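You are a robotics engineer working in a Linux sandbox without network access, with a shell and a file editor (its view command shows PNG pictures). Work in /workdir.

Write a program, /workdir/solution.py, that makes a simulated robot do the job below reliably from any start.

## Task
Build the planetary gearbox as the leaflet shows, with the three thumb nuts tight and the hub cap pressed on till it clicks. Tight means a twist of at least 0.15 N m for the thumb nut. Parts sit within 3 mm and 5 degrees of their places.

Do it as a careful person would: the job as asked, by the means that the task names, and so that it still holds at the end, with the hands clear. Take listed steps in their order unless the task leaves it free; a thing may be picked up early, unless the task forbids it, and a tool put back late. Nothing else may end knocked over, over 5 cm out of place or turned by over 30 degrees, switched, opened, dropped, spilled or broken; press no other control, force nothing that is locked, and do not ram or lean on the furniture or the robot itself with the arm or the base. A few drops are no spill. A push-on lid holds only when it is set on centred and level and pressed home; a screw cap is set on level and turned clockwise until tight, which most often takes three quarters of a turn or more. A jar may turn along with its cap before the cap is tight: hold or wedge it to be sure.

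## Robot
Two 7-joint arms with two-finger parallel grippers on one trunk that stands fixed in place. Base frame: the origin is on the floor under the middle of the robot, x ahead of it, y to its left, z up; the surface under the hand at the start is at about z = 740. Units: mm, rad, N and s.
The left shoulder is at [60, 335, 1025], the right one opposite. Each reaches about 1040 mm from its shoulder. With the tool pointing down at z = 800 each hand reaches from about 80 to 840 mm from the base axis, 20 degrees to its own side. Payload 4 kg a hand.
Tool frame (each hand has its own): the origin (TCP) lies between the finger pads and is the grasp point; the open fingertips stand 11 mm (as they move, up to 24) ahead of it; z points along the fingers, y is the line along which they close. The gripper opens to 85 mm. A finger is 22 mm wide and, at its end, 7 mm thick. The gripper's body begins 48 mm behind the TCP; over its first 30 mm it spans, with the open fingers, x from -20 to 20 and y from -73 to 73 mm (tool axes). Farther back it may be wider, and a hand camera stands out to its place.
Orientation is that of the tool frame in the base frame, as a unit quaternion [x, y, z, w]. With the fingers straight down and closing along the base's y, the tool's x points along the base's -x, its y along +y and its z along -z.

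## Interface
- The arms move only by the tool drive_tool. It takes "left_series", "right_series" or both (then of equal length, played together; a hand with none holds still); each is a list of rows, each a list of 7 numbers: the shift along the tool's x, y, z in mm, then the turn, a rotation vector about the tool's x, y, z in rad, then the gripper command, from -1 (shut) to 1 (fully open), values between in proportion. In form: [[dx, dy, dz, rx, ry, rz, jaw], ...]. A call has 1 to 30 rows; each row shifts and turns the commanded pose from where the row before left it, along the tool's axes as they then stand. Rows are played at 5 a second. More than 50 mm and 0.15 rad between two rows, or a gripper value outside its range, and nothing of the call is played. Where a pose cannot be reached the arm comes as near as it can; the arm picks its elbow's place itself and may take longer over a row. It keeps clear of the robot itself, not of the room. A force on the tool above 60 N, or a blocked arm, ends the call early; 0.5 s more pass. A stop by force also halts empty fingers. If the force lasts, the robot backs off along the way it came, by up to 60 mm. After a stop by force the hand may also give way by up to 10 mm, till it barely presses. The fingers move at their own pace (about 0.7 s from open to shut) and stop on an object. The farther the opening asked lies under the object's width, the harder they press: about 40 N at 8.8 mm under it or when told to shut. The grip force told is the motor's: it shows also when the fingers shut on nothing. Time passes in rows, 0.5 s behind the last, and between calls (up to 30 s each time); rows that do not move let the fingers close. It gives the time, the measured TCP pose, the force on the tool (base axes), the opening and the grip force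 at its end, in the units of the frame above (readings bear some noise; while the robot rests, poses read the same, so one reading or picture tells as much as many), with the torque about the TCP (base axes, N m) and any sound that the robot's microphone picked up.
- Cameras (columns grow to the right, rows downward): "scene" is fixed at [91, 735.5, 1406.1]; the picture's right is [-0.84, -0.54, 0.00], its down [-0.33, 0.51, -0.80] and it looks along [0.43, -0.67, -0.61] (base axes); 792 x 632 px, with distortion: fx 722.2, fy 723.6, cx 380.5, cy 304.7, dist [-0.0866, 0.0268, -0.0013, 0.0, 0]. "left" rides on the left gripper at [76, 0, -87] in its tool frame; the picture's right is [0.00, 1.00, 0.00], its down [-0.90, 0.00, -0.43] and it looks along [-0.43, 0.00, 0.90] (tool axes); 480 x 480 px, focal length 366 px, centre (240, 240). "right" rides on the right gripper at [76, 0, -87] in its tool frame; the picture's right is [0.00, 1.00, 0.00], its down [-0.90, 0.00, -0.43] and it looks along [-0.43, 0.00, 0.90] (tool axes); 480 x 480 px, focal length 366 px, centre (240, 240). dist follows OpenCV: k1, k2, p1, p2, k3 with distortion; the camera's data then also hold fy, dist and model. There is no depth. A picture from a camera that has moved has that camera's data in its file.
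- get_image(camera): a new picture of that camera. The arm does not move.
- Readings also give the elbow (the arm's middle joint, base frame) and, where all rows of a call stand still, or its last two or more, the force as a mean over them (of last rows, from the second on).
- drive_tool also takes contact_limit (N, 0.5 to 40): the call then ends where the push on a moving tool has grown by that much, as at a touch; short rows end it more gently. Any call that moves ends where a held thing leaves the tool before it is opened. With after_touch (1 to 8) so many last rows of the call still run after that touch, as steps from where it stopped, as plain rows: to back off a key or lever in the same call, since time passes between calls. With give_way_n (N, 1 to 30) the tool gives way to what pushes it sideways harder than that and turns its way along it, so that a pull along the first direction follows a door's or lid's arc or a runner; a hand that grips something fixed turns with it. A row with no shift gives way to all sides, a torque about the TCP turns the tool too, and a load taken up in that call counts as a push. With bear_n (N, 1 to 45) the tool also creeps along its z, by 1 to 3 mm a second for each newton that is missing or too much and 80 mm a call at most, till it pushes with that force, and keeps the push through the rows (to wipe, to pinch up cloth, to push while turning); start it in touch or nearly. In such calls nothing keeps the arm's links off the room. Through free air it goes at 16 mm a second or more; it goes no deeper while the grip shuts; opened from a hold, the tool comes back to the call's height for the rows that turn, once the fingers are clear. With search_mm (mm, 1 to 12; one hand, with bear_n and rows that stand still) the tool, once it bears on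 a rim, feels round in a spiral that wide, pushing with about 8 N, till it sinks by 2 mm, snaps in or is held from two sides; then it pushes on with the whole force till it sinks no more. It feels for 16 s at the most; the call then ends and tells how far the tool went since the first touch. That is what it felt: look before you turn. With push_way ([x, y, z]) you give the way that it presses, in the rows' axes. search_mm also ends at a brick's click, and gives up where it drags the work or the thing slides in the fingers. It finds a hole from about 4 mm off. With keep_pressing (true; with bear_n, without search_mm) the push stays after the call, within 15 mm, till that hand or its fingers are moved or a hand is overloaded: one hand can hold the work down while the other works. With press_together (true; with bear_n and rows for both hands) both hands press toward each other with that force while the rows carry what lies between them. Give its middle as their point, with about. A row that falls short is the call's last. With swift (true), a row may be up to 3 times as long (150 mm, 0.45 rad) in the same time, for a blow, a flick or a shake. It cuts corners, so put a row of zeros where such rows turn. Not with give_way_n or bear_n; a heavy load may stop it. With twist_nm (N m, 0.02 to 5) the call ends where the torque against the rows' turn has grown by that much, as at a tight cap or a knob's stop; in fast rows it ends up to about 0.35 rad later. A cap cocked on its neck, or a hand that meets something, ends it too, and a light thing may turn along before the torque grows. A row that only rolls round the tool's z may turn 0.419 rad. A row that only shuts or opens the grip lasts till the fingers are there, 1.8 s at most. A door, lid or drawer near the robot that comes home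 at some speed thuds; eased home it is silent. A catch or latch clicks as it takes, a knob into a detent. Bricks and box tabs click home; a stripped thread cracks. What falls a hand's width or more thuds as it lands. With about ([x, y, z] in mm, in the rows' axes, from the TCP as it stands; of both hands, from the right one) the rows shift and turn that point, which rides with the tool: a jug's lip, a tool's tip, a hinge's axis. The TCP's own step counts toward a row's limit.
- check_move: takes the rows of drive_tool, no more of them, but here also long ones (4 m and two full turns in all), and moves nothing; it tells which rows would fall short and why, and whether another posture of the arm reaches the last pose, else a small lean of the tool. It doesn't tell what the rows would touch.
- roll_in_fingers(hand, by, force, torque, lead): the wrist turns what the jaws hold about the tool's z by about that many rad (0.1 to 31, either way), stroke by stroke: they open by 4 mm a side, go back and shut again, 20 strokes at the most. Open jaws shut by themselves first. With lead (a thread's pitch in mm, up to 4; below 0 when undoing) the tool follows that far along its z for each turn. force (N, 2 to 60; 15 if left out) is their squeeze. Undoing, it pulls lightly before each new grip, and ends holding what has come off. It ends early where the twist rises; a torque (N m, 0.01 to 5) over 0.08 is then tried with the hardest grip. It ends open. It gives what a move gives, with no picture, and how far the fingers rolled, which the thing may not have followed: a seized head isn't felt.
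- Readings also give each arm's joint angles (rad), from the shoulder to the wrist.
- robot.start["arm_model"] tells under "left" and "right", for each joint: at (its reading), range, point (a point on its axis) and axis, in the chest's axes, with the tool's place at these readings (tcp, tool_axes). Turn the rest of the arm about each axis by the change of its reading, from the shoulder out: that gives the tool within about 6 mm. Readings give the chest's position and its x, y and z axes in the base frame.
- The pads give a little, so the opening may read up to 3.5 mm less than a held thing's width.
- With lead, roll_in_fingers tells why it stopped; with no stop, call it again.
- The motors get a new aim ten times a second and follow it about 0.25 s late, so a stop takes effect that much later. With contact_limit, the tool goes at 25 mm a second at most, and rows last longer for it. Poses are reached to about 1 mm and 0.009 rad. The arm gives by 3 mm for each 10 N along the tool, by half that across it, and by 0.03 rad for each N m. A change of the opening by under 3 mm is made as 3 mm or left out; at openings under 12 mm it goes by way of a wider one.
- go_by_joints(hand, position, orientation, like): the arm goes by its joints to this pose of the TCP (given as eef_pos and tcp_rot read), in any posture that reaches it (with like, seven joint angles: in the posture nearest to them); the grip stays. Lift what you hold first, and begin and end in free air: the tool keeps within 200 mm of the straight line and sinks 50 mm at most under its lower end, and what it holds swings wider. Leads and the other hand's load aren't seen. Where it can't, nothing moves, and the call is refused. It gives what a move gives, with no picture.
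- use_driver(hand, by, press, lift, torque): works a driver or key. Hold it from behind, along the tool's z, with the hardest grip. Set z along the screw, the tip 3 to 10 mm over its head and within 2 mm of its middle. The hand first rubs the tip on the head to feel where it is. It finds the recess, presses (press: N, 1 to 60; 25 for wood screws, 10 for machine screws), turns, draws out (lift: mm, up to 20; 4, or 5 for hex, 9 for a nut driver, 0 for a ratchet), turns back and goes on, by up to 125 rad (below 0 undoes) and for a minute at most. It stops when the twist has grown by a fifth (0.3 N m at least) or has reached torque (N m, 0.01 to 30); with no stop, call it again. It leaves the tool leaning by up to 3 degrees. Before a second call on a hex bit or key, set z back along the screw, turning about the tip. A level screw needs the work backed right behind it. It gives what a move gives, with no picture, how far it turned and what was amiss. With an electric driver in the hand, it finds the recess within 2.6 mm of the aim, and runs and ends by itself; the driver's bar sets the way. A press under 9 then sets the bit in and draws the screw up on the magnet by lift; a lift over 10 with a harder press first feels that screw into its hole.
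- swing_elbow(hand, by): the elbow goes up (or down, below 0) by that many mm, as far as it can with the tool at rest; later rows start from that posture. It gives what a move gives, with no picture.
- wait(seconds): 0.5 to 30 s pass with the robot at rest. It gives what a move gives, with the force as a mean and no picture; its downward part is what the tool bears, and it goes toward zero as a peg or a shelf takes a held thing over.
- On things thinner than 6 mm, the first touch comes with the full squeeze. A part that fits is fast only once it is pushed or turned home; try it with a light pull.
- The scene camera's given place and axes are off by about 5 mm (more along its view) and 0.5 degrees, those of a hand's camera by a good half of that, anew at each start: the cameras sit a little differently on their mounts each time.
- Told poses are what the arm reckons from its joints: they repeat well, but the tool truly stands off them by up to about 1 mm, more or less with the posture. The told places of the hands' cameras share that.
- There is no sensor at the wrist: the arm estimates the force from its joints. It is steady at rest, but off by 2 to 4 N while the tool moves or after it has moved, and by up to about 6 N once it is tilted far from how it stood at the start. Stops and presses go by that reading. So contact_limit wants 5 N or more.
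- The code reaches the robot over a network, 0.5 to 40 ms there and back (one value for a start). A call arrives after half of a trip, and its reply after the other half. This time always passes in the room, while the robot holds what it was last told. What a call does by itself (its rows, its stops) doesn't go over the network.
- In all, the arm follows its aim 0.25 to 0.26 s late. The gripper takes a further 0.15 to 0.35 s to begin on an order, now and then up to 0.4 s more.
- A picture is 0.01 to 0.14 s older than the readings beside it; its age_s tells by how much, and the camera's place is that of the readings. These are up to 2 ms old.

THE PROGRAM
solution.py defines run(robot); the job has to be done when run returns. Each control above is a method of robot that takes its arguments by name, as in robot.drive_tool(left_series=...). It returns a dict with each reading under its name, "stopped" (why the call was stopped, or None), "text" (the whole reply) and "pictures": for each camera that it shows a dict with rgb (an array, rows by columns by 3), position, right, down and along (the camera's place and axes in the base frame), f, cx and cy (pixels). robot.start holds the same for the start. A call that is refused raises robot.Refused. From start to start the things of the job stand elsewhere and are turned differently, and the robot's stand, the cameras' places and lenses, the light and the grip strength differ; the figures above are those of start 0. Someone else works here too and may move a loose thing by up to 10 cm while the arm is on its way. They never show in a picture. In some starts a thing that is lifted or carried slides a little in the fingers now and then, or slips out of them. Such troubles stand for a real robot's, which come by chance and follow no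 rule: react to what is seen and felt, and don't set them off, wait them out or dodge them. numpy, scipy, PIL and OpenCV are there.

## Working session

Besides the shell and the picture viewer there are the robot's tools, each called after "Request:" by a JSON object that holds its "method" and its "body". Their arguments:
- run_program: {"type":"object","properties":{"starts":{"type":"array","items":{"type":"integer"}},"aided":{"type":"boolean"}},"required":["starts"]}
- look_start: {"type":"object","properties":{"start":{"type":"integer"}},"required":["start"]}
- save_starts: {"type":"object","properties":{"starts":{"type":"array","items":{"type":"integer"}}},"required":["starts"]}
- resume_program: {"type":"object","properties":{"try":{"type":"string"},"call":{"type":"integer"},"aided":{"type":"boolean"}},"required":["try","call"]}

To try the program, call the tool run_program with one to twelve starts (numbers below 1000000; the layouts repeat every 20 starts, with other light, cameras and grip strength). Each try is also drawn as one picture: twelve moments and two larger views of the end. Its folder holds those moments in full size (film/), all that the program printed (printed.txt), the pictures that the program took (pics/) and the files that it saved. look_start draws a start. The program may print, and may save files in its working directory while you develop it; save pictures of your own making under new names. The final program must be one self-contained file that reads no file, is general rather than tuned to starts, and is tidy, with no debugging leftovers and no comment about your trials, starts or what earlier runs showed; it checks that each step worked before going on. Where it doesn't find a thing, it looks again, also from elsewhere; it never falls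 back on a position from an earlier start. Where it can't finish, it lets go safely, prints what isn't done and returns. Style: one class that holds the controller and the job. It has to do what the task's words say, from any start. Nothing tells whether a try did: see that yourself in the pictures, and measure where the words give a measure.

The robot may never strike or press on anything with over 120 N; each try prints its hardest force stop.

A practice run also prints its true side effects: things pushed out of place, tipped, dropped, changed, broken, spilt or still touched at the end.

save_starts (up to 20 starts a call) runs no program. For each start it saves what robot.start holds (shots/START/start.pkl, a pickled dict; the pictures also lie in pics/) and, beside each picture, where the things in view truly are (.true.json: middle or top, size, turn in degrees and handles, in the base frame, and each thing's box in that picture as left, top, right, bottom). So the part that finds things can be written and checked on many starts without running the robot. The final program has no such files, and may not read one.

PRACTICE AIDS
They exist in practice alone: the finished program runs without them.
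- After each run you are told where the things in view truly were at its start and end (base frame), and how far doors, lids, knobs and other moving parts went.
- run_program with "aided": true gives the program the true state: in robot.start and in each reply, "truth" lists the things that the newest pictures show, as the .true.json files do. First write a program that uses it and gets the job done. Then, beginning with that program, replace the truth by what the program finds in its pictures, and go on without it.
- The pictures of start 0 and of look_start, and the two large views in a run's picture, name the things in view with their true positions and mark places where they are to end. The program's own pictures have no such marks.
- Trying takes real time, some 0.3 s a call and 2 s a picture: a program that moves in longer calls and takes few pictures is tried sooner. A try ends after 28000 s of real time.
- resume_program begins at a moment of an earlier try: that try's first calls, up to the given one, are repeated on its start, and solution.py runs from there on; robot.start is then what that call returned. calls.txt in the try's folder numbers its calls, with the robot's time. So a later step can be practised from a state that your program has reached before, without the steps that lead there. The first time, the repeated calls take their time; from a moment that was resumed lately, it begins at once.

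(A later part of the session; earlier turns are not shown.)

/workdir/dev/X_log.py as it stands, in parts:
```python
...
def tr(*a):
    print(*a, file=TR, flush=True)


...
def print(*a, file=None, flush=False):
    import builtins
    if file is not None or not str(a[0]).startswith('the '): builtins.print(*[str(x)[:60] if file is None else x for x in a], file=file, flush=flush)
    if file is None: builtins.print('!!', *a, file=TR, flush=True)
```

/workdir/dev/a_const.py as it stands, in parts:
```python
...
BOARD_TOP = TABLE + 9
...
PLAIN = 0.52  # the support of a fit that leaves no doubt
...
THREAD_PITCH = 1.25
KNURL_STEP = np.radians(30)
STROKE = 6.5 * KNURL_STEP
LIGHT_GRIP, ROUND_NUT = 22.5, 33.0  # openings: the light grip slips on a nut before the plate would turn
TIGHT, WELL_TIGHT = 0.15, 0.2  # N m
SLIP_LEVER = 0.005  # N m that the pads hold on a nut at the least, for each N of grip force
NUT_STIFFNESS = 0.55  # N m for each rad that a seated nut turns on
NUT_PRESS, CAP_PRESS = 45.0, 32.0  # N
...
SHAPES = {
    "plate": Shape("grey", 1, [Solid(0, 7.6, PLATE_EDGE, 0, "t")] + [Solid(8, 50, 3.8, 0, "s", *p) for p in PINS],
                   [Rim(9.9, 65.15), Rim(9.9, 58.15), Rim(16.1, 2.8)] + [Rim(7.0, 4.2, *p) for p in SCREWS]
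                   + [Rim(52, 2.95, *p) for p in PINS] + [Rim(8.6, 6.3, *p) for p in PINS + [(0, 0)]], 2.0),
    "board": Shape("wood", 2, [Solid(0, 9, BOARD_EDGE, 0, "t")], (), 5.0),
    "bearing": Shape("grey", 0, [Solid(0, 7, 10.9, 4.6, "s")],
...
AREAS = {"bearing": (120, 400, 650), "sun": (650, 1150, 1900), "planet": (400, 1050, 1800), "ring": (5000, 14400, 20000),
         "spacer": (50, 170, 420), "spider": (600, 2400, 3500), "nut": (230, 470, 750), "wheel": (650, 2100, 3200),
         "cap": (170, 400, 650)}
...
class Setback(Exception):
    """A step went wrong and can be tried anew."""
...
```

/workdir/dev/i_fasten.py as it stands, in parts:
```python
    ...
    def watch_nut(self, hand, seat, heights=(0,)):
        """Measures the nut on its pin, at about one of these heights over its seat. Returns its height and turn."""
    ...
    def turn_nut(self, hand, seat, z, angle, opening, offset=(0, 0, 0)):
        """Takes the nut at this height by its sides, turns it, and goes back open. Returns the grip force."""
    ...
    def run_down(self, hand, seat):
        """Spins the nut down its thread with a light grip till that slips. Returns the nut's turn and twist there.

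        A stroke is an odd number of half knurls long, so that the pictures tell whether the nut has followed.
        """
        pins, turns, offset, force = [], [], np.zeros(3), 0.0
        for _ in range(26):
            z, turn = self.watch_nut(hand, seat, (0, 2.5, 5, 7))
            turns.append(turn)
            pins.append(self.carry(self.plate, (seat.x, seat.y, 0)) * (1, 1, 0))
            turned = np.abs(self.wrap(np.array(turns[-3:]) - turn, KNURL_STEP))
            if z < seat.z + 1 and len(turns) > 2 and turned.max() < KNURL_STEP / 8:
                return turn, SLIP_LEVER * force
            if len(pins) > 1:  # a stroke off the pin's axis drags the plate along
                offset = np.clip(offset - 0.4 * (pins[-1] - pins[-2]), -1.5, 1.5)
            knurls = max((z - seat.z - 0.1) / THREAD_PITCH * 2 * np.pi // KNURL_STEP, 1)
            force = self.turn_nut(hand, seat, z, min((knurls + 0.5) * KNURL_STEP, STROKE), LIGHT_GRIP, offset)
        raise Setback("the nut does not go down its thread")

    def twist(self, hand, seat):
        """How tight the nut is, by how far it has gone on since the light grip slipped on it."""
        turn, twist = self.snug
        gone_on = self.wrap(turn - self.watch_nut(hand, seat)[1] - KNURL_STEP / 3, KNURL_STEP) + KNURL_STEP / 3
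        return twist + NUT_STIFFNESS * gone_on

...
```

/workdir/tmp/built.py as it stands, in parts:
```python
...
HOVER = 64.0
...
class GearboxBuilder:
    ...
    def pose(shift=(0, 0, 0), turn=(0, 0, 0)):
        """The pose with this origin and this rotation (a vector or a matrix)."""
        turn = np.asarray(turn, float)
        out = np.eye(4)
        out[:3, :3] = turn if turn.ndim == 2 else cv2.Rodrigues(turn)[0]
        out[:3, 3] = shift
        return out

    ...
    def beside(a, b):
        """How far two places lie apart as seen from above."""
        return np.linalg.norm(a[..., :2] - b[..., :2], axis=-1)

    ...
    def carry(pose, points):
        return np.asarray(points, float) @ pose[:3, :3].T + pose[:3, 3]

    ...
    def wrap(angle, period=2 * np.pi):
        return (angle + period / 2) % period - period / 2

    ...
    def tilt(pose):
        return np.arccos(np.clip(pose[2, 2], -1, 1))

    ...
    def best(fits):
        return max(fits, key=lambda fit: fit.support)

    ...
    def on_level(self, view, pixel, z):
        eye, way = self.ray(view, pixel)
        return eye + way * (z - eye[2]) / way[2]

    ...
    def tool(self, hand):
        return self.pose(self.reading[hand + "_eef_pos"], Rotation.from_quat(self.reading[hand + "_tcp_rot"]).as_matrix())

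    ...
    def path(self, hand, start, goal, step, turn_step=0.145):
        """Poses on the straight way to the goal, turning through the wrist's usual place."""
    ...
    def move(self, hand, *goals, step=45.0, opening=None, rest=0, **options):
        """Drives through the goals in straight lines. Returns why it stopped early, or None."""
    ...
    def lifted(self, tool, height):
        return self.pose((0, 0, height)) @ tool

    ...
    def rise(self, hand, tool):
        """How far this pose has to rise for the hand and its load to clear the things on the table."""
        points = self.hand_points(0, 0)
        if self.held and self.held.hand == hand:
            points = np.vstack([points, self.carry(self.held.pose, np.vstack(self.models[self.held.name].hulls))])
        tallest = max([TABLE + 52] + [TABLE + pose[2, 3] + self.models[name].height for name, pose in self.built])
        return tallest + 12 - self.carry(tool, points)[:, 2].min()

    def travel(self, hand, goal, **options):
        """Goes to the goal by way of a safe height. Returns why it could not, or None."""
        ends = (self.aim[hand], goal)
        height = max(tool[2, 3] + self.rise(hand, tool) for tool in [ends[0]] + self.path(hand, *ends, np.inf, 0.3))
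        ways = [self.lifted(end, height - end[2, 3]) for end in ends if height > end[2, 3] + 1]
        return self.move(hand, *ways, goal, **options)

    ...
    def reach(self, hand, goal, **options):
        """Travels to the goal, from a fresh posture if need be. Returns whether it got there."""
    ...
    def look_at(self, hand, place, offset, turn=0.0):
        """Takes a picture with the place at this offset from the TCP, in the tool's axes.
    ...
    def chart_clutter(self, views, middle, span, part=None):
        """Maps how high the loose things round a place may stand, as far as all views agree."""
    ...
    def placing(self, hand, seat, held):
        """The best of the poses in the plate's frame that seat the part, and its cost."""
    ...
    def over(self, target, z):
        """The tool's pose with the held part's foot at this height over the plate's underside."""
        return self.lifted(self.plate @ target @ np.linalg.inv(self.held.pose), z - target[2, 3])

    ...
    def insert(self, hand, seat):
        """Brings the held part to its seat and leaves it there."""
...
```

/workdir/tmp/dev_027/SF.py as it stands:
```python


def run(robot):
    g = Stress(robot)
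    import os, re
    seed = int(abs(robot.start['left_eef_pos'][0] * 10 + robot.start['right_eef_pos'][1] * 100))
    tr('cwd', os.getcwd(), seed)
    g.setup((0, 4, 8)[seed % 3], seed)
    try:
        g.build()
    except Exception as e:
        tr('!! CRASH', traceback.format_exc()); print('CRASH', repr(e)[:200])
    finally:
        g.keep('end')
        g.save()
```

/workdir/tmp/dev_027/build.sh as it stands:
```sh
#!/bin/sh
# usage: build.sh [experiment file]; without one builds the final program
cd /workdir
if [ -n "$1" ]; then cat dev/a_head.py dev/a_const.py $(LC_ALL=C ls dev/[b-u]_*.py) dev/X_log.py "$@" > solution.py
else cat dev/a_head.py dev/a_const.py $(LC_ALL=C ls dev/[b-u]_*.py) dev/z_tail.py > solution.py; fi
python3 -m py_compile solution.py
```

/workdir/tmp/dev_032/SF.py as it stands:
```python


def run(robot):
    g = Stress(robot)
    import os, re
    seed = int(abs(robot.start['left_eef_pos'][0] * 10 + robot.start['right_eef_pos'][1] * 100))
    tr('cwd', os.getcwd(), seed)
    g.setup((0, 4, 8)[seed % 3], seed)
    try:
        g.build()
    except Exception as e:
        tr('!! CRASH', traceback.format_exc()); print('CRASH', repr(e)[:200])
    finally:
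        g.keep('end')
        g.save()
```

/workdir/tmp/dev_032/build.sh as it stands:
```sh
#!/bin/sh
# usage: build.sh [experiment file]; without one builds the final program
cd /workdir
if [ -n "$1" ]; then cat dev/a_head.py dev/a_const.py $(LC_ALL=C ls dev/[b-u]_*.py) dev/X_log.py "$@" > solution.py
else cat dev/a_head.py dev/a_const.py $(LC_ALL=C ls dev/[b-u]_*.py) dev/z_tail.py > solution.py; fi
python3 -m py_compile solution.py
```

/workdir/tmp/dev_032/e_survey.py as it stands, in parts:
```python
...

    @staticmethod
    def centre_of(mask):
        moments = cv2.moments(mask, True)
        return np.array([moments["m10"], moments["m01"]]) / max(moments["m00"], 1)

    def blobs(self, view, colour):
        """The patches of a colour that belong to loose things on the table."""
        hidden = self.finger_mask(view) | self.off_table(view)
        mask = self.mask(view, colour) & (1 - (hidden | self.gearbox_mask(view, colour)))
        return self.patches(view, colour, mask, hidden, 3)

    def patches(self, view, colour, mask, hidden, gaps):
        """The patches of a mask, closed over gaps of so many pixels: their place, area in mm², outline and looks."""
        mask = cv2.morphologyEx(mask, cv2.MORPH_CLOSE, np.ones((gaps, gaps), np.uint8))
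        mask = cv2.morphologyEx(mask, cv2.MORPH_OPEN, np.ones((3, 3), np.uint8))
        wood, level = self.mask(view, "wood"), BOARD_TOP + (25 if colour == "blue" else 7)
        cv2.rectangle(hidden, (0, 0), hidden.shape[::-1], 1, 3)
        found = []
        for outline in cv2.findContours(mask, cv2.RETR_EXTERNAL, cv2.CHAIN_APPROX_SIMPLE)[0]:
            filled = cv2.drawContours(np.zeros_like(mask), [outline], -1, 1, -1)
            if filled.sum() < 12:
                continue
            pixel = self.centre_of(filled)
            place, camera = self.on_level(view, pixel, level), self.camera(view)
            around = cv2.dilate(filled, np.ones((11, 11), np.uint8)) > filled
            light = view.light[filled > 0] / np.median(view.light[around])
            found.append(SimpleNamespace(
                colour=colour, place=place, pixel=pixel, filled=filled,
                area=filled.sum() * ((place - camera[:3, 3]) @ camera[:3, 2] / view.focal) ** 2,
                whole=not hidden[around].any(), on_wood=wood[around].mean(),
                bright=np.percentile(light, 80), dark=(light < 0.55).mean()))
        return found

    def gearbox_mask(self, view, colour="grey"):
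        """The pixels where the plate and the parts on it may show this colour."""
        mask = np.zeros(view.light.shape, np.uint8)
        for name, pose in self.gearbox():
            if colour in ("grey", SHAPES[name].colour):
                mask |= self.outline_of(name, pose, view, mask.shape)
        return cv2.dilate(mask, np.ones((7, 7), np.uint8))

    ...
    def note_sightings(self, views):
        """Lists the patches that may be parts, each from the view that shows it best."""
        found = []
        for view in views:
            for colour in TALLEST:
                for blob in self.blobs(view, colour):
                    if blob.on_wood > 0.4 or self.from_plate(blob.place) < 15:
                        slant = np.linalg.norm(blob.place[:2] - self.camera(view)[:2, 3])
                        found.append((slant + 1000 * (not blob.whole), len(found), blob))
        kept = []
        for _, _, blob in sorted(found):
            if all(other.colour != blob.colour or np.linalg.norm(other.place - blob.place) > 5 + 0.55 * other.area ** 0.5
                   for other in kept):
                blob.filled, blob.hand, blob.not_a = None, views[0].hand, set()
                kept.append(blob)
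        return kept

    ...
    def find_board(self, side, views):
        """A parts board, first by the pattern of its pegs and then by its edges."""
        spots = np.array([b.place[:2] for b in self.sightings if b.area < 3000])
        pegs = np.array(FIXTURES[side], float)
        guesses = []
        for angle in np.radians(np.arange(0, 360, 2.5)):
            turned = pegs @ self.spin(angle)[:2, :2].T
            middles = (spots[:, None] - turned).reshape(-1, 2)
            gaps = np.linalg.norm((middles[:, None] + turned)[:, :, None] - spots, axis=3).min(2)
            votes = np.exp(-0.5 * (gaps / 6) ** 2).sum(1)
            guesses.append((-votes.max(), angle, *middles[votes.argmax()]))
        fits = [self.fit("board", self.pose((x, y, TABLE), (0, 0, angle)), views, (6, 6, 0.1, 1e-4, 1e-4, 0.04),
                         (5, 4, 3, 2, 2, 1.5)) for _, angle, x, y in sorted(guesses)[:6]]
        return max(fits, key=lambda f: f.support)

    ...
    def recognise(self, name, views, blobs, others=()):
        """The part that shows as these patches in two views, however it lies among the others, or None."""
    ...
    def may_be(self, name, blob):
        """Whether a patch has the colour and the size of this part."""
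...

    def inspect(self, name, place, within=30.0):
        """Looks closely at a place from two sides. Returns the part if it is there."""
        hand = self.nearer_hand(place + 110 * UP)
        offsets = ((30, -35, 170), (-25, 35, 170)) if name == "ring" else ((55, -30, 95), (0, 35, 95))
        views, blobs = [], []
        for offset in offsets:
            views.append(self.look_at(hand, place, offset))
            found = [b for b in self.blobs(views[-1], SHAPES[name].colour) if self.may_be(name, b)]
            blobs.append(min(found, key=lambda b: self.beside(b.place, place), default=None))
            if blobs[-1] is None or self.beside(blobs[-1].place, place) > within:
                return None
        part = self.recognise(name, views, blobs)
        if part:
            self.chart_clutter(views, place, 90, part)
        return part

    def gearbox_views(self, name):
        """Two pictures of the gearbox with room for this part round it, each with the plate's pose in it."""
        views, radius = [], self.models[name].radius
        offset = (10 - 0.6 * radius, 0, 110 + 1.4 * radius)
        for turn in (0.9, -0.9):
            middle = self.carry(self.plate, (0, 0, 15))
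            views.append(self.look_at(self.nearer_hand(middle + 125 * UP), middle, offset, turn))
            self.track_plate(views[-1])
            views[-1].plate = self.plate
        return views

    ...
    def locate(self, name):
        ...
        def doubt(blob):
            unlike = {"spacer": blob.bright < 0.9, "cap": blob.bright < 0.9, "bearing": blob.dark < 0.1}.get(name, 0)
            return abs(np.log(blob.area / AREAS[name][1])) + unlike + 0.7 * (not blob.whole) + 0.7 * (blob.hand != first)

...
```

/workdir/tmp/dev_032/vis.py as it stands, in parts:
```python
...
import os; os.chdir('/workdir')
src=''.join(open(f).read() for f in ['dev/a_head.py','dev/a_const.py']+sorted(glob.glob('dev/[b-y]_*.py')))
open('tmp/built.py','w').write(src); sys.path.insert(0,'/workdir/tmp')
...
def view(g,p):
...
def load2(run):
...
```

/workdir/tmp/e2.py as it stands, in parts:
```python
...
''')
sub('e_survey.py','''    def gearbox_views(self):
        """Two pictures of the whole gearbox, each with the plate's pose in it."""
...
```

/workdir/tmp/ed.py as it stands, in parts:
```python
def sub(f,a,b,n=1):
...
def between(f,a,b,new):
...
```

```bash
cd /workdir && PYTHONPATH=tmp python3 - <<'EOF'
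from ed import *
between('e_survey.py','    def patches(','    def gearbox_mask','''    @staticmethod
    def pieces(filled):
        """Shares a patch out among the three largest discs that fit into it, as it may show things that touch."""
        depth, (rows, columns) = cv2.distanceTransform(filled, cv2.DIST_L2, 5), np.indices(filled.shape)
        gaps = []
        for _ in range(3):
            row, column = np.unravel_index(depth.argmax(), depth.shape)
            gaps.append(np.hypot(rows - row, columns - column) - depth.max())
            depth = np.minimum(depth, 1.5 * gaps[-1])
        nearest = np.argmin(gaps, axis=0)
        pieces = [filled * (nearest == k) for k in range(3)]
        return [piece for piece in pieces if 0.28 < piece.sum() / filled.sum() < 0.8]

    def patches(self, view, colour, mask, hidden, gaps):
        """The patches of a mask, closed over gaps of so many pixels, and the pieces that can be cut from them."""
        def describe(filled, cut):
            pixel = self.centre_of(filled)
            place, camera = self.on_level(view, pixel, level), self.camera(view)
            around = cv2.dilate(filled, np.ones((11, 11), np.uint8)) > filled
            light = view.light[filled > 0] / np.median(view.light[around])
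            return SimpleNamespace(
                colour=colour, place=place, pixel=pixel, filled=filled, cut=cut,
                area=filled.sum() * ((place - camera[:3, 3]) @ camera[:3, 2] / view.focal) ** 2,
                whole=not hidden[around].any(), on_wood=wood[around].mean(),
                bright=np.percentile(light, 80), dark=(light < 0.55).mean())

        mask = cv2.morphologyEx(mask, cv2.MORPH_CLOSE, np.ones((gaps, gaps), np.uint8))
        mask = cv2.morphologyEx(mask, cv2.MORPH_OPEN, np.ones((3, 3), np.uint8))
        wood, level = self.mask(view, "wood"), BOARD_TOP + (25 if colour == "blue" else 7)
        cv2.rectangle(hidden, (0, 0), hidden.shape[::-1], 1, 3)
        found = []
        for outline in cv2.findContours(mask, cv2.RETR_EXTERNAL, cv2.CHAIN_APPROX_SIMPLE)[0]:
            filled = cv2.drawContours(np.zeros_like(mask), [outline], -1, 1, -1)
            if filled.sum() > 11:
                found.append(describe(filled, False))
                if found[-1].area > 250:
                    found += [describe(piece, True) for piece in self.pieces(filled)]
        return found

''')
sub('e_survey.py','''            if all(other.colour != blob.colour or np.linalg.norm(other.place - blob.place) > 5 + 0.55 * other.area ** 0.5
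                   for other in kept):''','''            if all(self.beside(other.place, blob.place) > 5 + 0.55 * other.area ** 0.5
                   for other in kept if (other.colour, other.cut) == (blob.colour, blob.cut)):''')
sub('e_survey.py','for b in self.sightings if b.area < 3000])','for b in self.sightings if b.area < 3000 and not b.cut])')
between('e_survey.py','        views, blobs = [], []\n        for offset in offsets:','    def gearbox_views','''        views, blobs, parts = [], [], []
        for offset in offsets:
            views.append(self.look_at(hand, place, offset))
            blobs.append([b for b in self.blobs(views[-1], SHAPES[name].colour)
                          if self.may_be(name, b) and self.beside(b.place, place) < within])
            if not blobs[-1]:
                return None
        for first in sorted(blobs[0], key=lambda b: self.beside(b.place, place) + 12 * b.cut)[:3]:
            second = min(blobs[1], key=lambda b: self.beside(b.place, first.place) + 5 * (b.cut != first.cut))
            parts += filter(None, [self.recognise(name, views, (first, second))])
            if parts and parts[-1].support > PLAIN:
                break
        if not parts:
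            return None
        self.chart_clutter(views, place, 90, self.best(parts))
        return self.best(parts)

''')
sub('e_survey.py','''            return abs(np.log(blob.area / AREAS[name][1])) + unlike + 0.7 * (not blob.whole) + 0.7 * (blob.hand != first)''',
'''            flaws = sum((not blob.whole, blob.cut, blob.hand != first))
            return abs(np.log(blob.area / AREAS[name][1])) + unlike + 0.7 * flaws''')
# nuts
sub('a_const.py','LIGHT_GRIP, ROUND_NUT = 22.5, 33.0','LIGHT_GRIP, ROUND_NUT = 21.5, 33.0')
sub('a_const.py','SLIP_LEVER = 0.005  # N m that the pads hold on a nut at the least, for each N of grip force','SLIP_LEVER = 0.0054  # N m that the pads hold on a nut for each N of grip force')
sub('a_const.py','NUT_STIFFNESS = 0.55','NUT_STIFFNESS = 0.6')
sub('a_const.py','TIGHT, WELL_TIGHT = 0.15, 0.2','TIGHT, WELL_TIGHT = 0.15, 0.19')
between('i_fasten.py','        pins, turns, offset, force =','    def twist(','''        pins, turns, offset, opening, force = [], [], np.zeros(3), LIGHT_GRIP, 0.0
        for _ in range(26):
            z, turn = self.watch_nut(hand, seat, (0, 2.5, 5, 7))
            turns.append(turn)
            pins.append(self.carry(self.plate, (seat.x, seat.y, 0)) * (1, 1, 0))
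            turned = np.abs(self.wrap(np.array(turns[-3:]) - turn, KNURL_STEP))
            if z < seat.z + 1 and len(turns) > 2 and turned.max() < KNURL_STEP / 8:
                return turn, SLIP_LEVER * force
            if len(pins) > 1:  # a stroke off the pin's axis drags the plate along
                offset = np.clip(offset - 0.4 * (pins[-1] - pins[-2]), -1.5, 1.5)
            knurls = max((z - seat.z - 0.1) / THREAD_PITCH * 2 * np.pi // KNURL_STEP, 1)
            force = self.turn_nut(hand, seat, z, min((knurls + 0.5) * KNURL_STEP, STROKE), opening, offset)
            if force < 12:
                turns, opening = [], opening - 1
        raise Setback("the nut does not go down its thread")

''')
EOF
cat > tmp/t51.py <<'EOF'
import sys; sys.path.insert(0,'/workdir/dev')
from vis import *
import time,zlib
g,V=load2('033_start27')
st=pickle.loads(zlib.decompress(g.d['states'][2][1]))
for k in ('ground','clutter','top_of_table','table_ends','built','boards'): setattr(g,k,st[k])
t=time.time(); S=g.note_sightings(V[57:61]); print(time.time()-t)
for s in S:
    if s.area>100: print(s.colour,s.place.round(),round(s.area),s.cut,s.whole,round(s.dark,2))
views=[V[69],V[70]]
B=[[b for b in g.blobs(v,'grey') if g.may_be('bearing',b) and g.beside(b.place,np.array([305,270]))<30] for v in views]
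print([[(b.place.round(),round(b.area),b.cut) for b in x] for x in B])
for f in B[0]:
    s=min(B[1],key=lambda b:g.beside(b.place,f.place)); p=g.recognise('bearing',views,(f,s)); print(p and (p.pose[:3,3],p.support,np.degrees(g.tilt(p.pose))))
EOF
python3 tmp/t51.py
```

```text
0.8370621204376221
orange [471. 234. 756.] 186 True True 0.0
orange [330. 167. 756.] 1017 False True 0.21
grey [480. 353. 756.] 170 False True 0.23
grey [466. 508. 756.] 154 False True 0.21
grey [309. 283. 756.] 386 True True 0.4
grey [306. 271. 756.] 840 False True 0.39
grey [305. 440. 756.] 139 False True 0.08
grey [303. 259. 756.] 377 True True 0.31
grey [305. 381. 756.] 147 False True 0.13
grey [305. 320. 756.] 134 False True 0.15
orange [463. 224. 756.] 1017 False True 0.19
yellow [546. 504. 756.] 1153 False True 0.15
grey [267. 344. 756.] 164 False True 0.24
orange [282. 513. 756.] 1000 False True 0.31
orange [295. 510. 756.] 147 True True 0.56
orange [273. 499. 756.] 121 True True 0.51
teal [467. -58. 756.] 2567 False False 0.02
orange [454. 230. 756.] 301 True False 0.01
yellow [324. -86. 756.] 528 False False 0.13
grey [647. 406. 756.] 288 False False 0.0
grey [659. 410. 756.] 153 True False 0.0
grey [635. 397. 756.] 178 False False 0.0
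[[(array([308., 287., 756.]), 182, False)], [(array([304., 260., 756.]), 406, True), (array([309., 282., 756.]), 376, True)]]
(array([307.83, 283.76, 747.84]), 0.8122992641267911, np.float64(14.413170362917523))
```

```bash
cd /workdir && cat > dev/S.py <<'EOF'


class Stress(Dev):
    """drops parts on their way on purpose"""
    def setup(self, first, seed, p=0.6, most=1, near=0.15):
        self.rng, self.first, self.p, self.most, self.near, self.drops = np.random.default_rng(seed), first, p, most, near, {}

    def insert(self, hand, seat):
        k, rng = len(self.built), self.rng
        if k >= self.first and self.drops.get(k, 0) < self.most and rng.random() < self.p:
            self.drops[k] = self.drops.get(k, 0) + 1
            target, _ = self.placing(hand, seat, self.held.pose)
            end = self.over(target, max(HOVER, seat.entry + 10))
            start = self.lifted(self.aim[hand], max(self.rise(hand, self.aim[hand]), 0))
            way = (start - end)[:3, 3] * (1, 1, 0); far = np.linalg.norm(way); way /= far
            if rng.random() < self.near:
                at = self.pose(way * rng.uniform(3, 75) + np.r_[rng.normal(0, 6, 2), 0]) @ end
                self.reach(hand, at); go, step = 12, 4
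            else:
                poses = [start] + self.path(hand, start, end, 5)
                at = poses[int(rng.uniform(0, max(1 - 130 / far, 0)) * (len(poses) - 1))]
                self.travel(hand, at, step=30, rest=1); go, step = 75, 25
            tr('  DROP', seat.name, go, (self.tool(hand) @ self.held.pose)[:3, 3], (np.linalg.inv(self.plate) @ self.tool(hand) @ self.held.pose)[:3, 3])
            self.move(hand, self.pose(-way * go) @ self.aim[hand], opening=self.held.width + 9, step=step, rest=1)
        return super().insert(hand, seat)

    def twist(self, hand, seat):
        return 1.0
EOF
sed -i 's/g.setup((0, 4, 8)\[seed % 3\], seed)/g.setup((0, 0, 4, 9)[seed % 4], seed)/' dev/SF.py && sh dev/build.sh dev/S.py dev/SF.py && echo built; grep -n "def check_hold" -A14 dev/g_pick.py
```

```text
built
134:    def check_hold(self, hand):
135-        if self.held and self.held.hand == hand and abs(self.width(hand) - self.held.width) > 3.5:
136-            name, self.held = self.held.name, None
137-            raise Setback(f"the {name} is not in the fingers")
138-
139-    def touch_limit(self, hand):
140-        """The push that ends a careful move, before it would shift a held part in the fingers."""
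141-        return float(np.clip(0.3 * self.reading[hand + "_grasp_force"], 7, 9)) if self.held else 9.0
142-
143-    def pick(self, part, hold):
144-        """Takes the part after a last look at it. Returns whether the hand holds it."""
145-        hand = hold.hand
146-        self.bad_grasps.append(part.pose @ hold.tool)
147-        views = [] if hand == part.hand else [self.look_at(hand, self.middle_of(part.name, part.pose), (55, -30, 95))]
148-        if not self.reach(hand, self.backed(part.pose @ hold.tool, APPROACH), opening=hold.opening):
```

Request:
{"method": "run_program", "body": {"starts": [27,41,43,44,48,50,53,57]}}

```text
start 27: the program ran to its end; ended at 928 s after 648 calls; force stops 0; side effects: none; picture: runs/034_start27/film.png
truly, at the start (base frame, mm): gearbox plate middle [486.0, 84.0, 766.0], turned -92.0 degrees; ball bearing middle [305.0, 440.0, 758.0], turned -90.0 degrees; ball bearing middle [305.0, 380.0, 758.0], turned -90.0 degrees; ball bearing middle [305.0, 320.0, 758.0], turned -90.0 degrees; ball bearing middle [305.0, 260.0, 758.0], turned -90.0 degrees; planet gear middle [278.0, 515.0, 747.0], turned 60.0 degrees; gear spacer middle [466.0, 508.0, 749.0], turned -134.0 degrees; planet gear middle [463.0, 224.0, 756.0], turned -1.0 degrees; gear spacer middle [271.0, 342.0, 758.0], turned -148.0 degrees; planet gear middle [328.0, 168.0, 747.0], turned 136.0 degrees; gear spacer middle [479.0, 351.0, 758.0], turned 92.0 degrees; sun gear middle [549.0, 507.0, 752.0], turned 34.0 degrees; ring gear middle [463.0, -90.0, 756.0], turned 83.0 degrees; spider plate middle [502.0, -256.0, 758.0], turned -71.0 degrees; hand wheel middle [391.0, -220.0, 772.0], turned 22.0 degrees; thumb nut middle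 [326.0, -86.0, 756.0], turned -50.0 degrees
truly, at the end (base frame, mm): gearbox plate middle [488.0, 81.0, 766.0], turned -91.0 degrees; planet gear middle [469.0, 51.0, 757.0], turned -12.0 degrees; gear spacer middle [471.0, 113.0, 766.0], turned -107.0 degrees; planet gear middle [471.0, 113.0, 757.0], turned -10.0 degrees; gear spacer middle [524.0, 80.0, 766.0], turned -91.0 degrees; planet gear middle [523.0, 80.0, 757.0], turned -166.0 degrees; sun gear middle [488.0, 82.0, 762.0], turned 54.0 degrees; ring gear middle [487.0, 80.0, 757.0], turned 20.0 degrees; spider plate middle [502.0, -256.0, 758.0], turned -71.0 degrees; hand wheel middle [391.0, -220.0, 772.0], turned 22.0 degrees; thumb nut middle [326.0, -86.0, 756.0], turned -50.0 degrees; thumb nut middle [278.0, -133.0, 756.0], turned -170.0 degrees; thumb nut middle [284.0, -177.0, 756.0], turned 29.0 degrees; hub cap middle [234.0, -316.0, 748.0], turned -10.0 degrees; parts board middle [415.0, -177.0, 756.0], turned -91.0 degrees; parts board middle [431.0, 247.0, 767.0], turned -71.0 degrees
a spacer could not be fitted
Not done: a spacer is not fitted; a spider is not fitted; a

start 41: the program ran to its end; ended at 1494 s after 1056 calls; force stops 0; side effects: none; picture: runs/034_start41/film.png
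truly, at the start (base frame, mm): gearbox plate middle [607.0, 94.0, 766.0], turned -86.0 degrees; ball bearing middle [455.0, 440.0, 758.0], turned -90.0 degrees; ball bearing middle [455.0, 380.0, 758.0], turned -90.0 degrees; ball bearing middle [455.0, 320.0, 758.0], turned -90.0 degrees; ball bearing middle [455.0, 260.0, 758.0], turned -90.0 degrees; planet gear middle [509.0, 420.0, 756.0], turned 163.0 degrees; gear spacer middle [550.0, 482.0, 758.0], turned 54.0 degrees; planet gear middle [571.0, 298.0, 756.0], turned 117.0 degrees; gear spacer middle [600.0, 237.0, 758.0], turned 12.0 degrees; planet gear middle [516.0, 226.0, 756.0], turned -170.0 degrees; gear spacer middle [621.0, 305.0, 758.0], turned 151.0 degrees; sun gear middle [667.0, 368.0, 761.0], turned 21.0 degrees; ring gear middle [605.0, -93.0, 756.0], turned -177.0 degrees; spider plate middle [649.0, -257.0, 758.0], turned -70.0 degrees; hand wheel middle [494.0, -334.0, 761.0], turned -163.0 degrees; thumb nut middle [501.0, -79.0, 756.0], turned 28.0 degrees
truly, at the end (base frame, mm): gearbox plate middle [608.0, 94.0, 766.0], turned -86.0 degrees; ring gear middle [608.0, 94.0, 757.0], turned -119.0 degrees; spider plate middle [765.0, 333.0, 764.0], turned 150.0 degrees; hand wheel middle [494.0, -334.0, 761.0], turned -163.0 degrees; thumb nut middle [501.0, -79.0, 756.0], turned 28.0 degrees; thumb nut middle [405.0, -71.0, 749.0], turned -67.0 degrees; thumb nut middle [405.0, -139.0, 749.0], turned -166.0 degrees; hub cap middle [414.0, -332.0, 748.0], turned 155.0 degrees; parts board middle [656.0, 248.0, 777.0], turned -87.0 degrees; parts board middle [560.0, -180.0, 756.0], turned -90.0 degrees
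a spider could not be fitted
Not done: a spider is not fitted; a nut is not fitted; a nut

start 43: the program ran to its end; ended at 1087 s after 710 calls; force stops 0; side effects: none; picture: runs/034_start43/film.png
truly, at the start (base frame, mm): gearbox plate middle [647.0, -23.0, 766.0], turned -83.0 degrees; ball bearing middle [436.0, 334.0, 758.0], turned -91.0 degrees; ball bearing middle [434.0, 274.0, 758.0], turned -91.0 degrees; ball bearing middle [433.0, 214.0, 758.0], turned -91.0 degrees; ball bearing middle [432.0, 154.0, 758.0], turned -91.0 degrees; planet gear middle [491.0, 336.0, 756.0], turned 75.0 degrees; gear spacer middle [687.0, 389.0, 747.0], turned 169.0 degrees; planet gear middle [529.0, 251.0, 756.0], turned 165.0 degrees; gear spacer middle [474.0, 237.0, 758.0], turned -6.0 degrees; planet gear middle [474.0, -7.0, 747.0], turned 18.0 degrees; gear spacer middle [608.0, 157.0, 758.0], turned -70.0 degrees; sun gear middle [611.0, 301.0, 761.0], turned 17.0 degrees; ring gear middle [575.0, -219.0, 756.0], turned -86.0 degrees; spider plate middle [663.0, -351.0, 758.0], turned -70.0 degrees; hand wheel middle [539.0, -359.0, 772.0], turned -90.0 degrees; thumb nut middle [439.0, -144.0, 756.0], turned 5.0 degrees
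truly, at the end (base frame, mm): gearbox plate middle [644.0, -25.0, 766.0], turned -82.0 degrees; ball bearing middle [631.0, -58.0, 753.0], turned -112.0 degrees; ball bearing middle [622.0, 4.0, 753.0], turned -52.0 degrees; planet gear middle [680.0, -20.0, 757.0], turned -51.0 degrees; gear spacer middle [680.0, -20.0, 766.0], turned 157.0 degrees; planet gear middle [631.0, -57.0, 757.0], turned 98.0 degrees; gear spacer middle [653.0, 172.0, 756.0], turned 103.0 degrees; planet gear middle [622.0, 4.0, 757.0], turned 33.0 degrees; gear spacer middle [667.0, 9.0, 755.0], turned 140.0 degrees; sun gear middle [644.0, -25.0, 762.0], turned 24.0 degrees; ring gear middle [645.0, -24.0, 757.0], turned -148.0 degrees; spider plate middle [663.0, -351.0, 758.0], turned -70.0 degrees; hand wheel middle [539.0, -359.0, 772.0], turned -90.0 degrees; thumb nut middle [439.0, -144.0, 756.0], turned 5.0 degrees; thumb nut middle [406.0, -280.0, 747.0], turned -118.0 degrees; thumb nut middle [465.0, -294.0, 756.0], turned -90.0 degrees
a spacer could not be fitted
Not done: a spacer is not fitted; a spacer is not fitted; a

start 44: the program ran to its end; ended at 1467 s after 909 calls; force stops 0; side effects: none; picture: runs/034_start44/film.png
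truly, at the start (base frame, mm): gearbox plate middle [448.0, -64.0, 766.0], turned -89.0 degrees; ball bearing middle [336.0, 307.0, 758.0], turned -95.0 degrees; ball bearing middle [330.0, 248.0, 758.0], turned -95.0 degrees; ball bearing middle [325.0, 188.0, 758.0], turned -95.0 degrees; ball bearing middle [320.0, 128.0, 758.0], turned -95.0 degrees; planet gear middle [475.0, 321.0, 756.0], turned -138.0 degrees; gear spacer middle [341.0, 339.0, 758.0], turned -179.0 degrees; planet gear middle [380.0, 193.0, 756.0], turned 155.0 degrees; gear spacer middle [283.0, 130.0, 758.0], turned -39.0 degrees; planet gear middle [423.0, 120.0, 756.0], turned 54.0 degrees; gear spacer middle [466.0, 189.0, 758.0], turned -116.0 degrees; sun gear middle [284.0, 290.0, 759.0], turned 171.0 degrees; ring gear middle [412.0, -242.0, 756.0], turned 26.0 degrees; spider plate middle [499.0, -407.0, 758.0], turned -70.0 degrees; thumb nut middle [300.0, -230.0, 756.0], turned -90.0 degrees; thumb nut middle [300.0, -290.0, 756.0], turned -90.0 degrees
truly, at the end (base frame, mm): gearbox plate middle [444.0, -61.0, 766.0], turned -91.0 degrees; planet gear middle [426.0, -92.0, 757.0], turned -127.0 degrees; gear spacer middle [480.0, -62.0, 766.0], turned 89.0 degrees; planet gear middle [427.0, -30.0, 757.0], turned -129.0 degrees; gear spacer middle [427.0, -30.0, 766.0], turned -16.0 degrees; planet gear middle [480.0, -62.0, 757.0], turned 21.0 degrees; gear spacer middle [426.0, -91.0, 766.0], turned 51.0 degrees; sun gear middle [444.0, -61.0, 762.0], turned 112.0 degrees; ring gear middle [445.0, -62.0, 757.0], turned -39.0 degrees; spider plate middle [453.0, -61.0, 779.0], turned -91.0 degrees; hand wheel middle [302.0, -496.0, 763.0], turned 164.0 degrees;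 thumb nut middle [480.0, -62.0, 790.0], turned 134.0 degrees; thumb nut middle [408.0, -64.0, 755.0], turned -45.0 degrees; thumb nut middle [300.0, -350.0, 756.0], turned -90.0 degrees; hub cap middle [400.0, -372.0, 756.0], turned 107.0 degrees; parts board middle [410.0, -330.0, 756.0], turned -90.0 degrees
a nut could not be fitted
Not done: a nut is not fitted; a nut is not fitted; a wheel

start 48: the program ran to its end; ended at 736 s after 483 calls; force stops 0; side effects: none; picture: runs/034_start48/film.png
truly, at the start (base frame, mm): gearbox plate middle [531.0, 33.0, 766.0], turned -108.0 degrees; ball bearing middle [355.0, 390.0, 758.0], turned -90.0 degrees; ball bearing middle [355.0, 330.0, 758.0], turned -90.0 degrees; ball bearing middle [355.0, 270.0, 758.0], turned -90.0 degrees; ball bearing middle [355.0, 210.0, 758.0], turned -90.0 degrees; planet gear middle [415.0, 453.0, 752.0], turned 91.0 degrees; gear spacer middle [327.0, 453.0, 749.0], turned 152.0 degrees; planet gear middle [425.0, 300.0, 756.0], turned -79.0 degrees; gear spacer middle [292.0, 301.0, 747.0], turned -90.0 degrees; planet gear middle [377.0, 68.0, 747.0], turned 108.0 degrees; gear spacer middle [499.0, 259.0, 758.0], turned 139.0 degrees; sun gear middle [598.0, 438.0, 759.0], turned -38.0 degrees; ring gear middle [530.0, -154.0, 756.0], turned -6.0 degrees; spider plate middle [549.0, -307.0, 758.0], turned -70.0 degrees; hand wheel middle [425.0, -397.0, 763.0], turned 94.0 degrees; thumb nut middle [305.0, -184.0, 749.0], turned -107.0 degrees
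truly, at the end (base frame, mm): gearbox plate middle [531.0, 33.0, 766.0], turned -108.0 degrees; ball bearing middle [312.0, 98.0, 751.0], turned 165.0 degrees; ball bearing middle [566.0, 22.0, 753.0], turned -24.0 degrees; ball bearing middle [524.0, 68.0, 753.0], turned -128.0 degrees; ball bearing middle [531.0, 33.0, 753.0], turned -22.0 degrees; planet gear middle [415.0, 453.0, 752.0], turned 91.0 degrees; gear spacer middle [327.0, 453.0, 749.0], turned 152.0 degrees; planet gear middle [425.0, 300.0, 756.0], turned -79.0 degrees; gear spacer middle [292.0, 301.0, 747.0], turned -90.0 degrees; planet gear middle [377.0, 68.0, 747.0], turned 108.0 degrees; gear spacer middle [499.0, 259.0, 758.0], turned 139.0 degrees; sun gear middle [598.0, 438.0, 759.0], turned -38.0 degrees; ring gear middle [530.0, -154.0, 756.0], turned -6.0 degrees; spider plate middle [549.0, -307.0, 758.0], turned -70.0 degrees; hand wheel middle [425.0, -397.0, 763.0], turned 94.0 degrees; thumb nut middle [305.0, -184.0, 749.0], turned -107.0 degrees
no bearing was found
Not done: a bearing is not fitted; a sun is not fitted; a pl

start 50: the program ran to its end; ended at 1533 s after 1099 calls; force stops 0; side effects: none; picture: runs/034_start50/film.png
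truly, at the start (base frame, mm): gearbox plate middle [644.0, 25.0, 766.0], turned -19.0 degrees; ball bearing middle [455.0, 390.0, 758.0], turned -90.0 degrees; ball bearing middle [455.0, 330.0, 758.0], turned -90.0 degrees; ball bearing middle [455.0, 270.0, 758.0], turned -90.0 degrees; ball bearing middle [455.0, 210.0, 758.0], turned -90.0 degrees; planet gear middle [655.0, 315.0, 756.0], turned -119.0 degrees; gear spacer middle [635.0, 384.0, 758.0], turned -20.0 degrees; planet gear middle [525.0, 300.0, 756.0], turned -79.0 degrees; gear spacer middle [663.0, 167.0, 758.0], turned -52.0 degrees; planet gear middle [528.0, 202.0, 756.0], turned -56.0 degrees; gear spacer middle [584.0, 262.0, 758.0], turned 12.0 degrees; sun gear middle [677.0, 377.0, 761.0], turned 92.0 degrees; ring gear middle [560.0, -175.0, 756.0], turned -86.0 degrees; spider plate middle [648.0, -307.0, 758.0], turned -70.0 degrees; hand wheel middle [436.0, -357.0, 772.0], turned 104.0 degrees; thumb nut middle [405.0, -187.0, 749.0], turned -157.0 degrees
truly, at the end (base frame, mm): gearbox plate middle [642.0, 27.0, 766.0], turned -21.0 degrees; planet gear middle [665.0, -1.0, 757.0], turned -64.0 degrees; gear spacer middle [655.0, 60.0, 766.0], turned -31.0 degrees; planet gear middle [607.0, 20.0, 757.0], turned -154.0 degrees; gear spacer middle [606.0, 20.0, 766.0], turned -133.0 degrees; planet gear middle [654.0, 60.0, 757.0], turned -64.0 degrees; sun gear middle [642.0, 27.0, 762.0], turned 38.0 degrees; ring gear middle [642.0, 26.0, 757.0], turned 0.0 degrees; spider plate middle [645.0, 35.0, 779.0], turned -21.0 degrees; hand wheel middle [642.0, 27.0, 787.0], turned 97.0 degrees; thumb nut middle [606.0, 21.0, 790.0], turned 16.0 degrees; thumb nut middle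 [654.0, 60.0, 790.0], turned 46.0 degrees; thumb nut middle [665.0, -1.0, 790.0], turned 132.0 degrees; hub cap middle [642.0, 27.0, 814.0], turned 127.0 degrees; parts board middle [560.0, 300.0, 750.0], turned -90.0 degrees; parts board middle [560.0, -230.0, 756.0], turned -90.0 degrees
The gearbox is built.

start 53: the program ran to its end; ended at 1019 s after 701 calls; force stops 0; side effects: none; picture: runs/034_start53/film.png
truly, at the start (base frame, mm): gearbox plate middle [435.0, 45.0, 766.0], turned -83.0 degrees; ball bearing middle [305.0, 390.0, 758.0], turned -90.0 degrees; ball bearing middle [305.0, 330.0, 758.0], turned -90.0 degrees; ball bearing middle [305.0, 270.0, 758.0], turned -90.0 degrees; ball bearing middle [305.0, 210.0, 758.0], turned -90.0 degrees; planet gear middle [332.0, 447.0, 753.0], turned -144.0 degrees; gear spacer middle [355.0, 338.0, 758.0], turned -14.0 degrees; planet gear middle [259.0, 290.0, 754.0], turned 179.0 degrees; gear spacer middle [478.0, 180.0, 758.0], turned -5.0 degrees; planet gear middle [375.0, 220.0, 756.0], turned -68.0 degrees; gear spacer middle [338.0, 275.0, 758.0], turned 177.0 degrees; sun gear middle [537.0, 421.0, 761.0], turned 0.0 degrees; ring gear middle [421.0, -148.0, 756.0], turned -85.0 degrees; spider plate middle [511.0, -279.0, 758.0], turned -69.0 degrees; hand wheel middle [392.0, -260.0, 772.0], turned 9.0 degrees; thumb nut middle [256.0, -129.0, 747.0], turned -136.0 degrees
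truly, at the end (base frame, mm): gearbox plate middle [465.0, -18.0, 766.0], turned -97.0 degrees; ball bearing middle [443.0, -46.0, 753.0], turned 151.0 degrees; planet gear middle [451.0, 15.0, 757.0], turned -95.0 degrees; gear spacer middle [451.0, 15.0, 766.0], turned 6.0 degrees; planet gear middle [443.0, -46.0, 757.0], turned 115.0 degrees; planet gear middle [501.0, -22.0, 757.0], turned 179.0 degrees; gear spacer middle [501.0, -23.0, 766.0], turned -17.0 degrees; sun gear middle [465.0, -18.0, 762.0], turned -26.0 degrees; ring gear middle [465.0, -17.0, 757.0], turned -61.0 degrees; spider plate middle [501.0, -314.0, 758.0], turned -73.0 degrees; hand wheel middle [383.0, -288.0, 772.0], turned 5.0 degrees; thumb nut middle [256.0, -129.0, 747.0], turned -136.0 degrees; thumb nut middle [266.0, -176.0, 751.0], turned 2.0 degrees; thumb nut middle [306.0, -245.0, 756.0], turned -94.0 degrees; hub cap middle [424.0, -398.0, 747.0], turned -13.0 degrees; parts board middle [417.0, -233.0, 756.0], turned -93.0 degrees
Not done: a spacer is not fitted; a spider is not fitted; a

start 57: the program ran to its end; ended at 1585 s after 1135 calls; force stops 0; side effects: none; picture: runs/034_start57/film.png
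truly, at the start (base frame, mm): gearbox plate middle [480.0, -104.0, 766.0], turned -9.0 degrees; ball bearing middle [355.0, 180.0, 758.0], turned -90.0 degrees; ball bearing middle [355.0, 120.0, 758.0], turned -90.0 degrees; ball bearing middle [355.0, 60.0, 758.0], turned -90.0 degrees; planet gear middle [582.0, 276.0, 756.0], turned 121.0 degrees; planet gear middle [508.0, 43.0, 756.0], turned 95.0 degrees; gear spacer middle [353.0, 19.0, 758.0], turned 137.0 degrees; planet gear middle [430.0, 34.0, 756.0], turned -27.0 degrees; gear spacer middle [608.0, 3.0, 747.0], turned 13.0 degrees; sun gear middle [574.0, 163.0, 761.0], turned 29.0 degrees; ring gear middle [510.0, -295.0, 756.0], turned -108.0 degrees; spider plate middle [548.0, -457.0, 758.0], turned -70.0 degrees; hand wheel middle [297.0, -525.0, 763.0], turned 62.0 degrees; thumb nut middle [363.0, -268.0, 756.0], turned -52.0 degrees; thumb nut middle [350.0, -340.0, 756.0], turned -90.0 degrees; thumb nut middle [305.0, -371.0, 750.0], turned 154.0 degrees
truly, at the end (base frame, mm): gearbox plate middle [478.0, -108.0, 766.0], turned -11.0 degrees; planet gear middle [444.0, -120.0, 757.0], turned 56.0 degrees; gear spacer middle [505.0, -132.0, 766.0], turned 143.0 degrees; planet gear middle [505.0, -132.0, 757.0], turned -153.0 degrees; gear spacer middle [443.0, -120.0, 766.0], turned 67.0 degrees; planet gear middle [484.0, -74.0, 757.0], turned -34.0 degrees; gear spacer middle [484.0, -73.0, 766.0], turned -56.0 degrees; sun gear middle [478.0, -108.0, 762.0], turned 26.0 degrees; ring gear middle [478.0, -108.0, 757.0], turned -94.0 degrees; spider plate middle [479.0, -100.0, 779.0], turned -11.0 degrees; hand wheel middle [478.0, -108.0, 787.0], turned -38.0 degrees; thumb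 nut middle [484.0, -73.0, 790.0], turned 74.0 degrees; thumb nut middle [505.0, -132.0, 790.0], turned 32.0 degrees; thumb nut middle [444.0, -120.0, 790.0], turned 10.0 degrees; hub cap middle [478.0, -108.0, 814.0], turned 145.0 degrees; parts board middle [460.0, -380.0, 756.0], turned -90.0 degrees
The gearbox is built.
```

```bash
cd /workdir; for s in 27 41 43 44 48 50 53 57; do echo "## $s drops $(grep -c DROP runs/034_start$s/trace.txt) real $(grep -c 'held thing left' runs/034_start$s/trace.txt)"; done; lastdrop() { n=$(grep -n '^== [0-9]' runs/$1/trace.txt | tail -1 | cut -d: -f1); tail -n +$n runs/$1/trace.txt | cut -c1-${3:-170} | head -${2:-30}; }; echo; lastdrop 034_start27 32; echo; lastdrop 034_start53 40
```

```text
## 27 drops 2 real 1
## 41 drops 9 real 3
## 43 drops 7 real 4
## 44 drops 7 real 0
## 48 drops 3 real 0
## 50 drops 5 real 0
## 53 drops 6 real 0
## 57 drops 6 real 1

== 11 call 454 t607 real 547
spacer
  inspect v140 [636. 399. 756.] None
  survey left v144 36
  inspect v146 [475. 251. 756.] [474.5  251.96 748.78] tilt 0 s0.66
  plan left seats cost 0.4/0.1 open 27 turn [ 0. -0. 28.] in tool [-0.  -0.  34.2] 
  pick v147 True w 14.0 grip 27.9
  DROP spacer 75 [473.   207.55 803.27] [-122.07  -16.55   63.24]
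!! the spacer is not in the fingers
  review v148 ABSENT [ 0.16 -0.46 -0.81] tilt 1.0 s0.38 [0, 16, 15, 17]
  fallen v150 None 6s
  inspect v151 [470. 132. 749.] None
  inspect v153 [305. 380. 756.] [302.35 385.21 736.59] tilt 20 s0.49
  plan left SHIFT cost 34.8/26.5 open 27 turn [19.  5. 18.] in tool [ 9.  -0.  35.2] to [610. 460. 740.] r[ 0.  0. 30.] turn [ 0.  0. -0.] 4s
  pick v154 False w 27.2 grip 0.0
  review v155 ABSENT [ 0.21 -0.47 -1.09] tilt 1.0 s0.35 [0, 16, 15, 17]
  fallen v157 None 18s
  inspect v159 [304. 382. 745.] [302.26 385.28 736.92] tilt 21 s0.49
  plan left SHIFT cost 34.8/27.0 open 27 turn [-22.  -3.  22.] in tool [-15.14   0.    32.78] to [350. 120. 740.] r[  0.   0. -30.] turn [-43.   0.  -0.] 4s
  pick v160 False w 27.6 grip 0.0
  review v161 ABSENT [ 0.18 -0.5  -0.49] tilt 1.2 s0.35 [0, 16, 15, 17]
  fallen v163 None 5s
  inspect v165 [304. 382. 745.] [302.28 385.45 735.7 ] tilt 20 s0.48
  plan left SHIFT cost 42.7/34.7 open 27 turn [44. 10. 28.] in tool [12.66  0.   34.42] to [370. 100. 740.] r[  0.   0. -30.] turn [24. -0. -0.] 4s
  pick v166 False w 27.2 grip 0.0
  review v167 ABSENT [ 0.26 -0.37 -1.41] tilt 1.0 s0.39 [0, 16, 15, 17]
  fallen v169 None 13s
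  inspect v171 [304. 383. 744.] [302.34 385.32 736.92] tilt 21 s0.49
  plan left SHIFT cost 39.3/31.2 open 27 turn [-5.  6.  6.] in tool [-12.66  -0.    34.42] to [370. 100. 740.] r[0. 0. 0.] turn [-24.   3. -15.] 5s
  pick v172 False w 26.8 grip 0.0
  review v173 ABSENT [ 0.13 -0.59 -0.95] tilt 1.2 s0.38 [0, 16, 15, 17]
  fallen v175 None 20s

== 11 call 640 t925 real 929
spacer
  inspect v187 [613. 309. 756.] None
  inspect v189 [ 423. -357.  756.] None
  inspect v191 [305. 330. 756.] [301.4  335.87 736.66] tilt 21 s0.48
  plan left SHIFT cost 33.8/26.2 open 27 turn [21.  6. 23.] in tool [ 9.  -0.  35.2] to [550. 120. 740.] r[  0.   0. -30.] turn [ 0.  0. -0.] 3s
  pick v192 True w 13.2 grip 29.3
!! the spacer is not in the fingers
  plate v193 [0. 0. 0.] [-0. -0. -0.] False
!! the plate was not found
!! Not done: a spacer is not fitted; a spider is not fitted; a nut is not fitted; a nut is not fitted; a nut is not fitted; a wheel is not fitted; a cap is not fitted
== end call 701 t1018 real 1007
```

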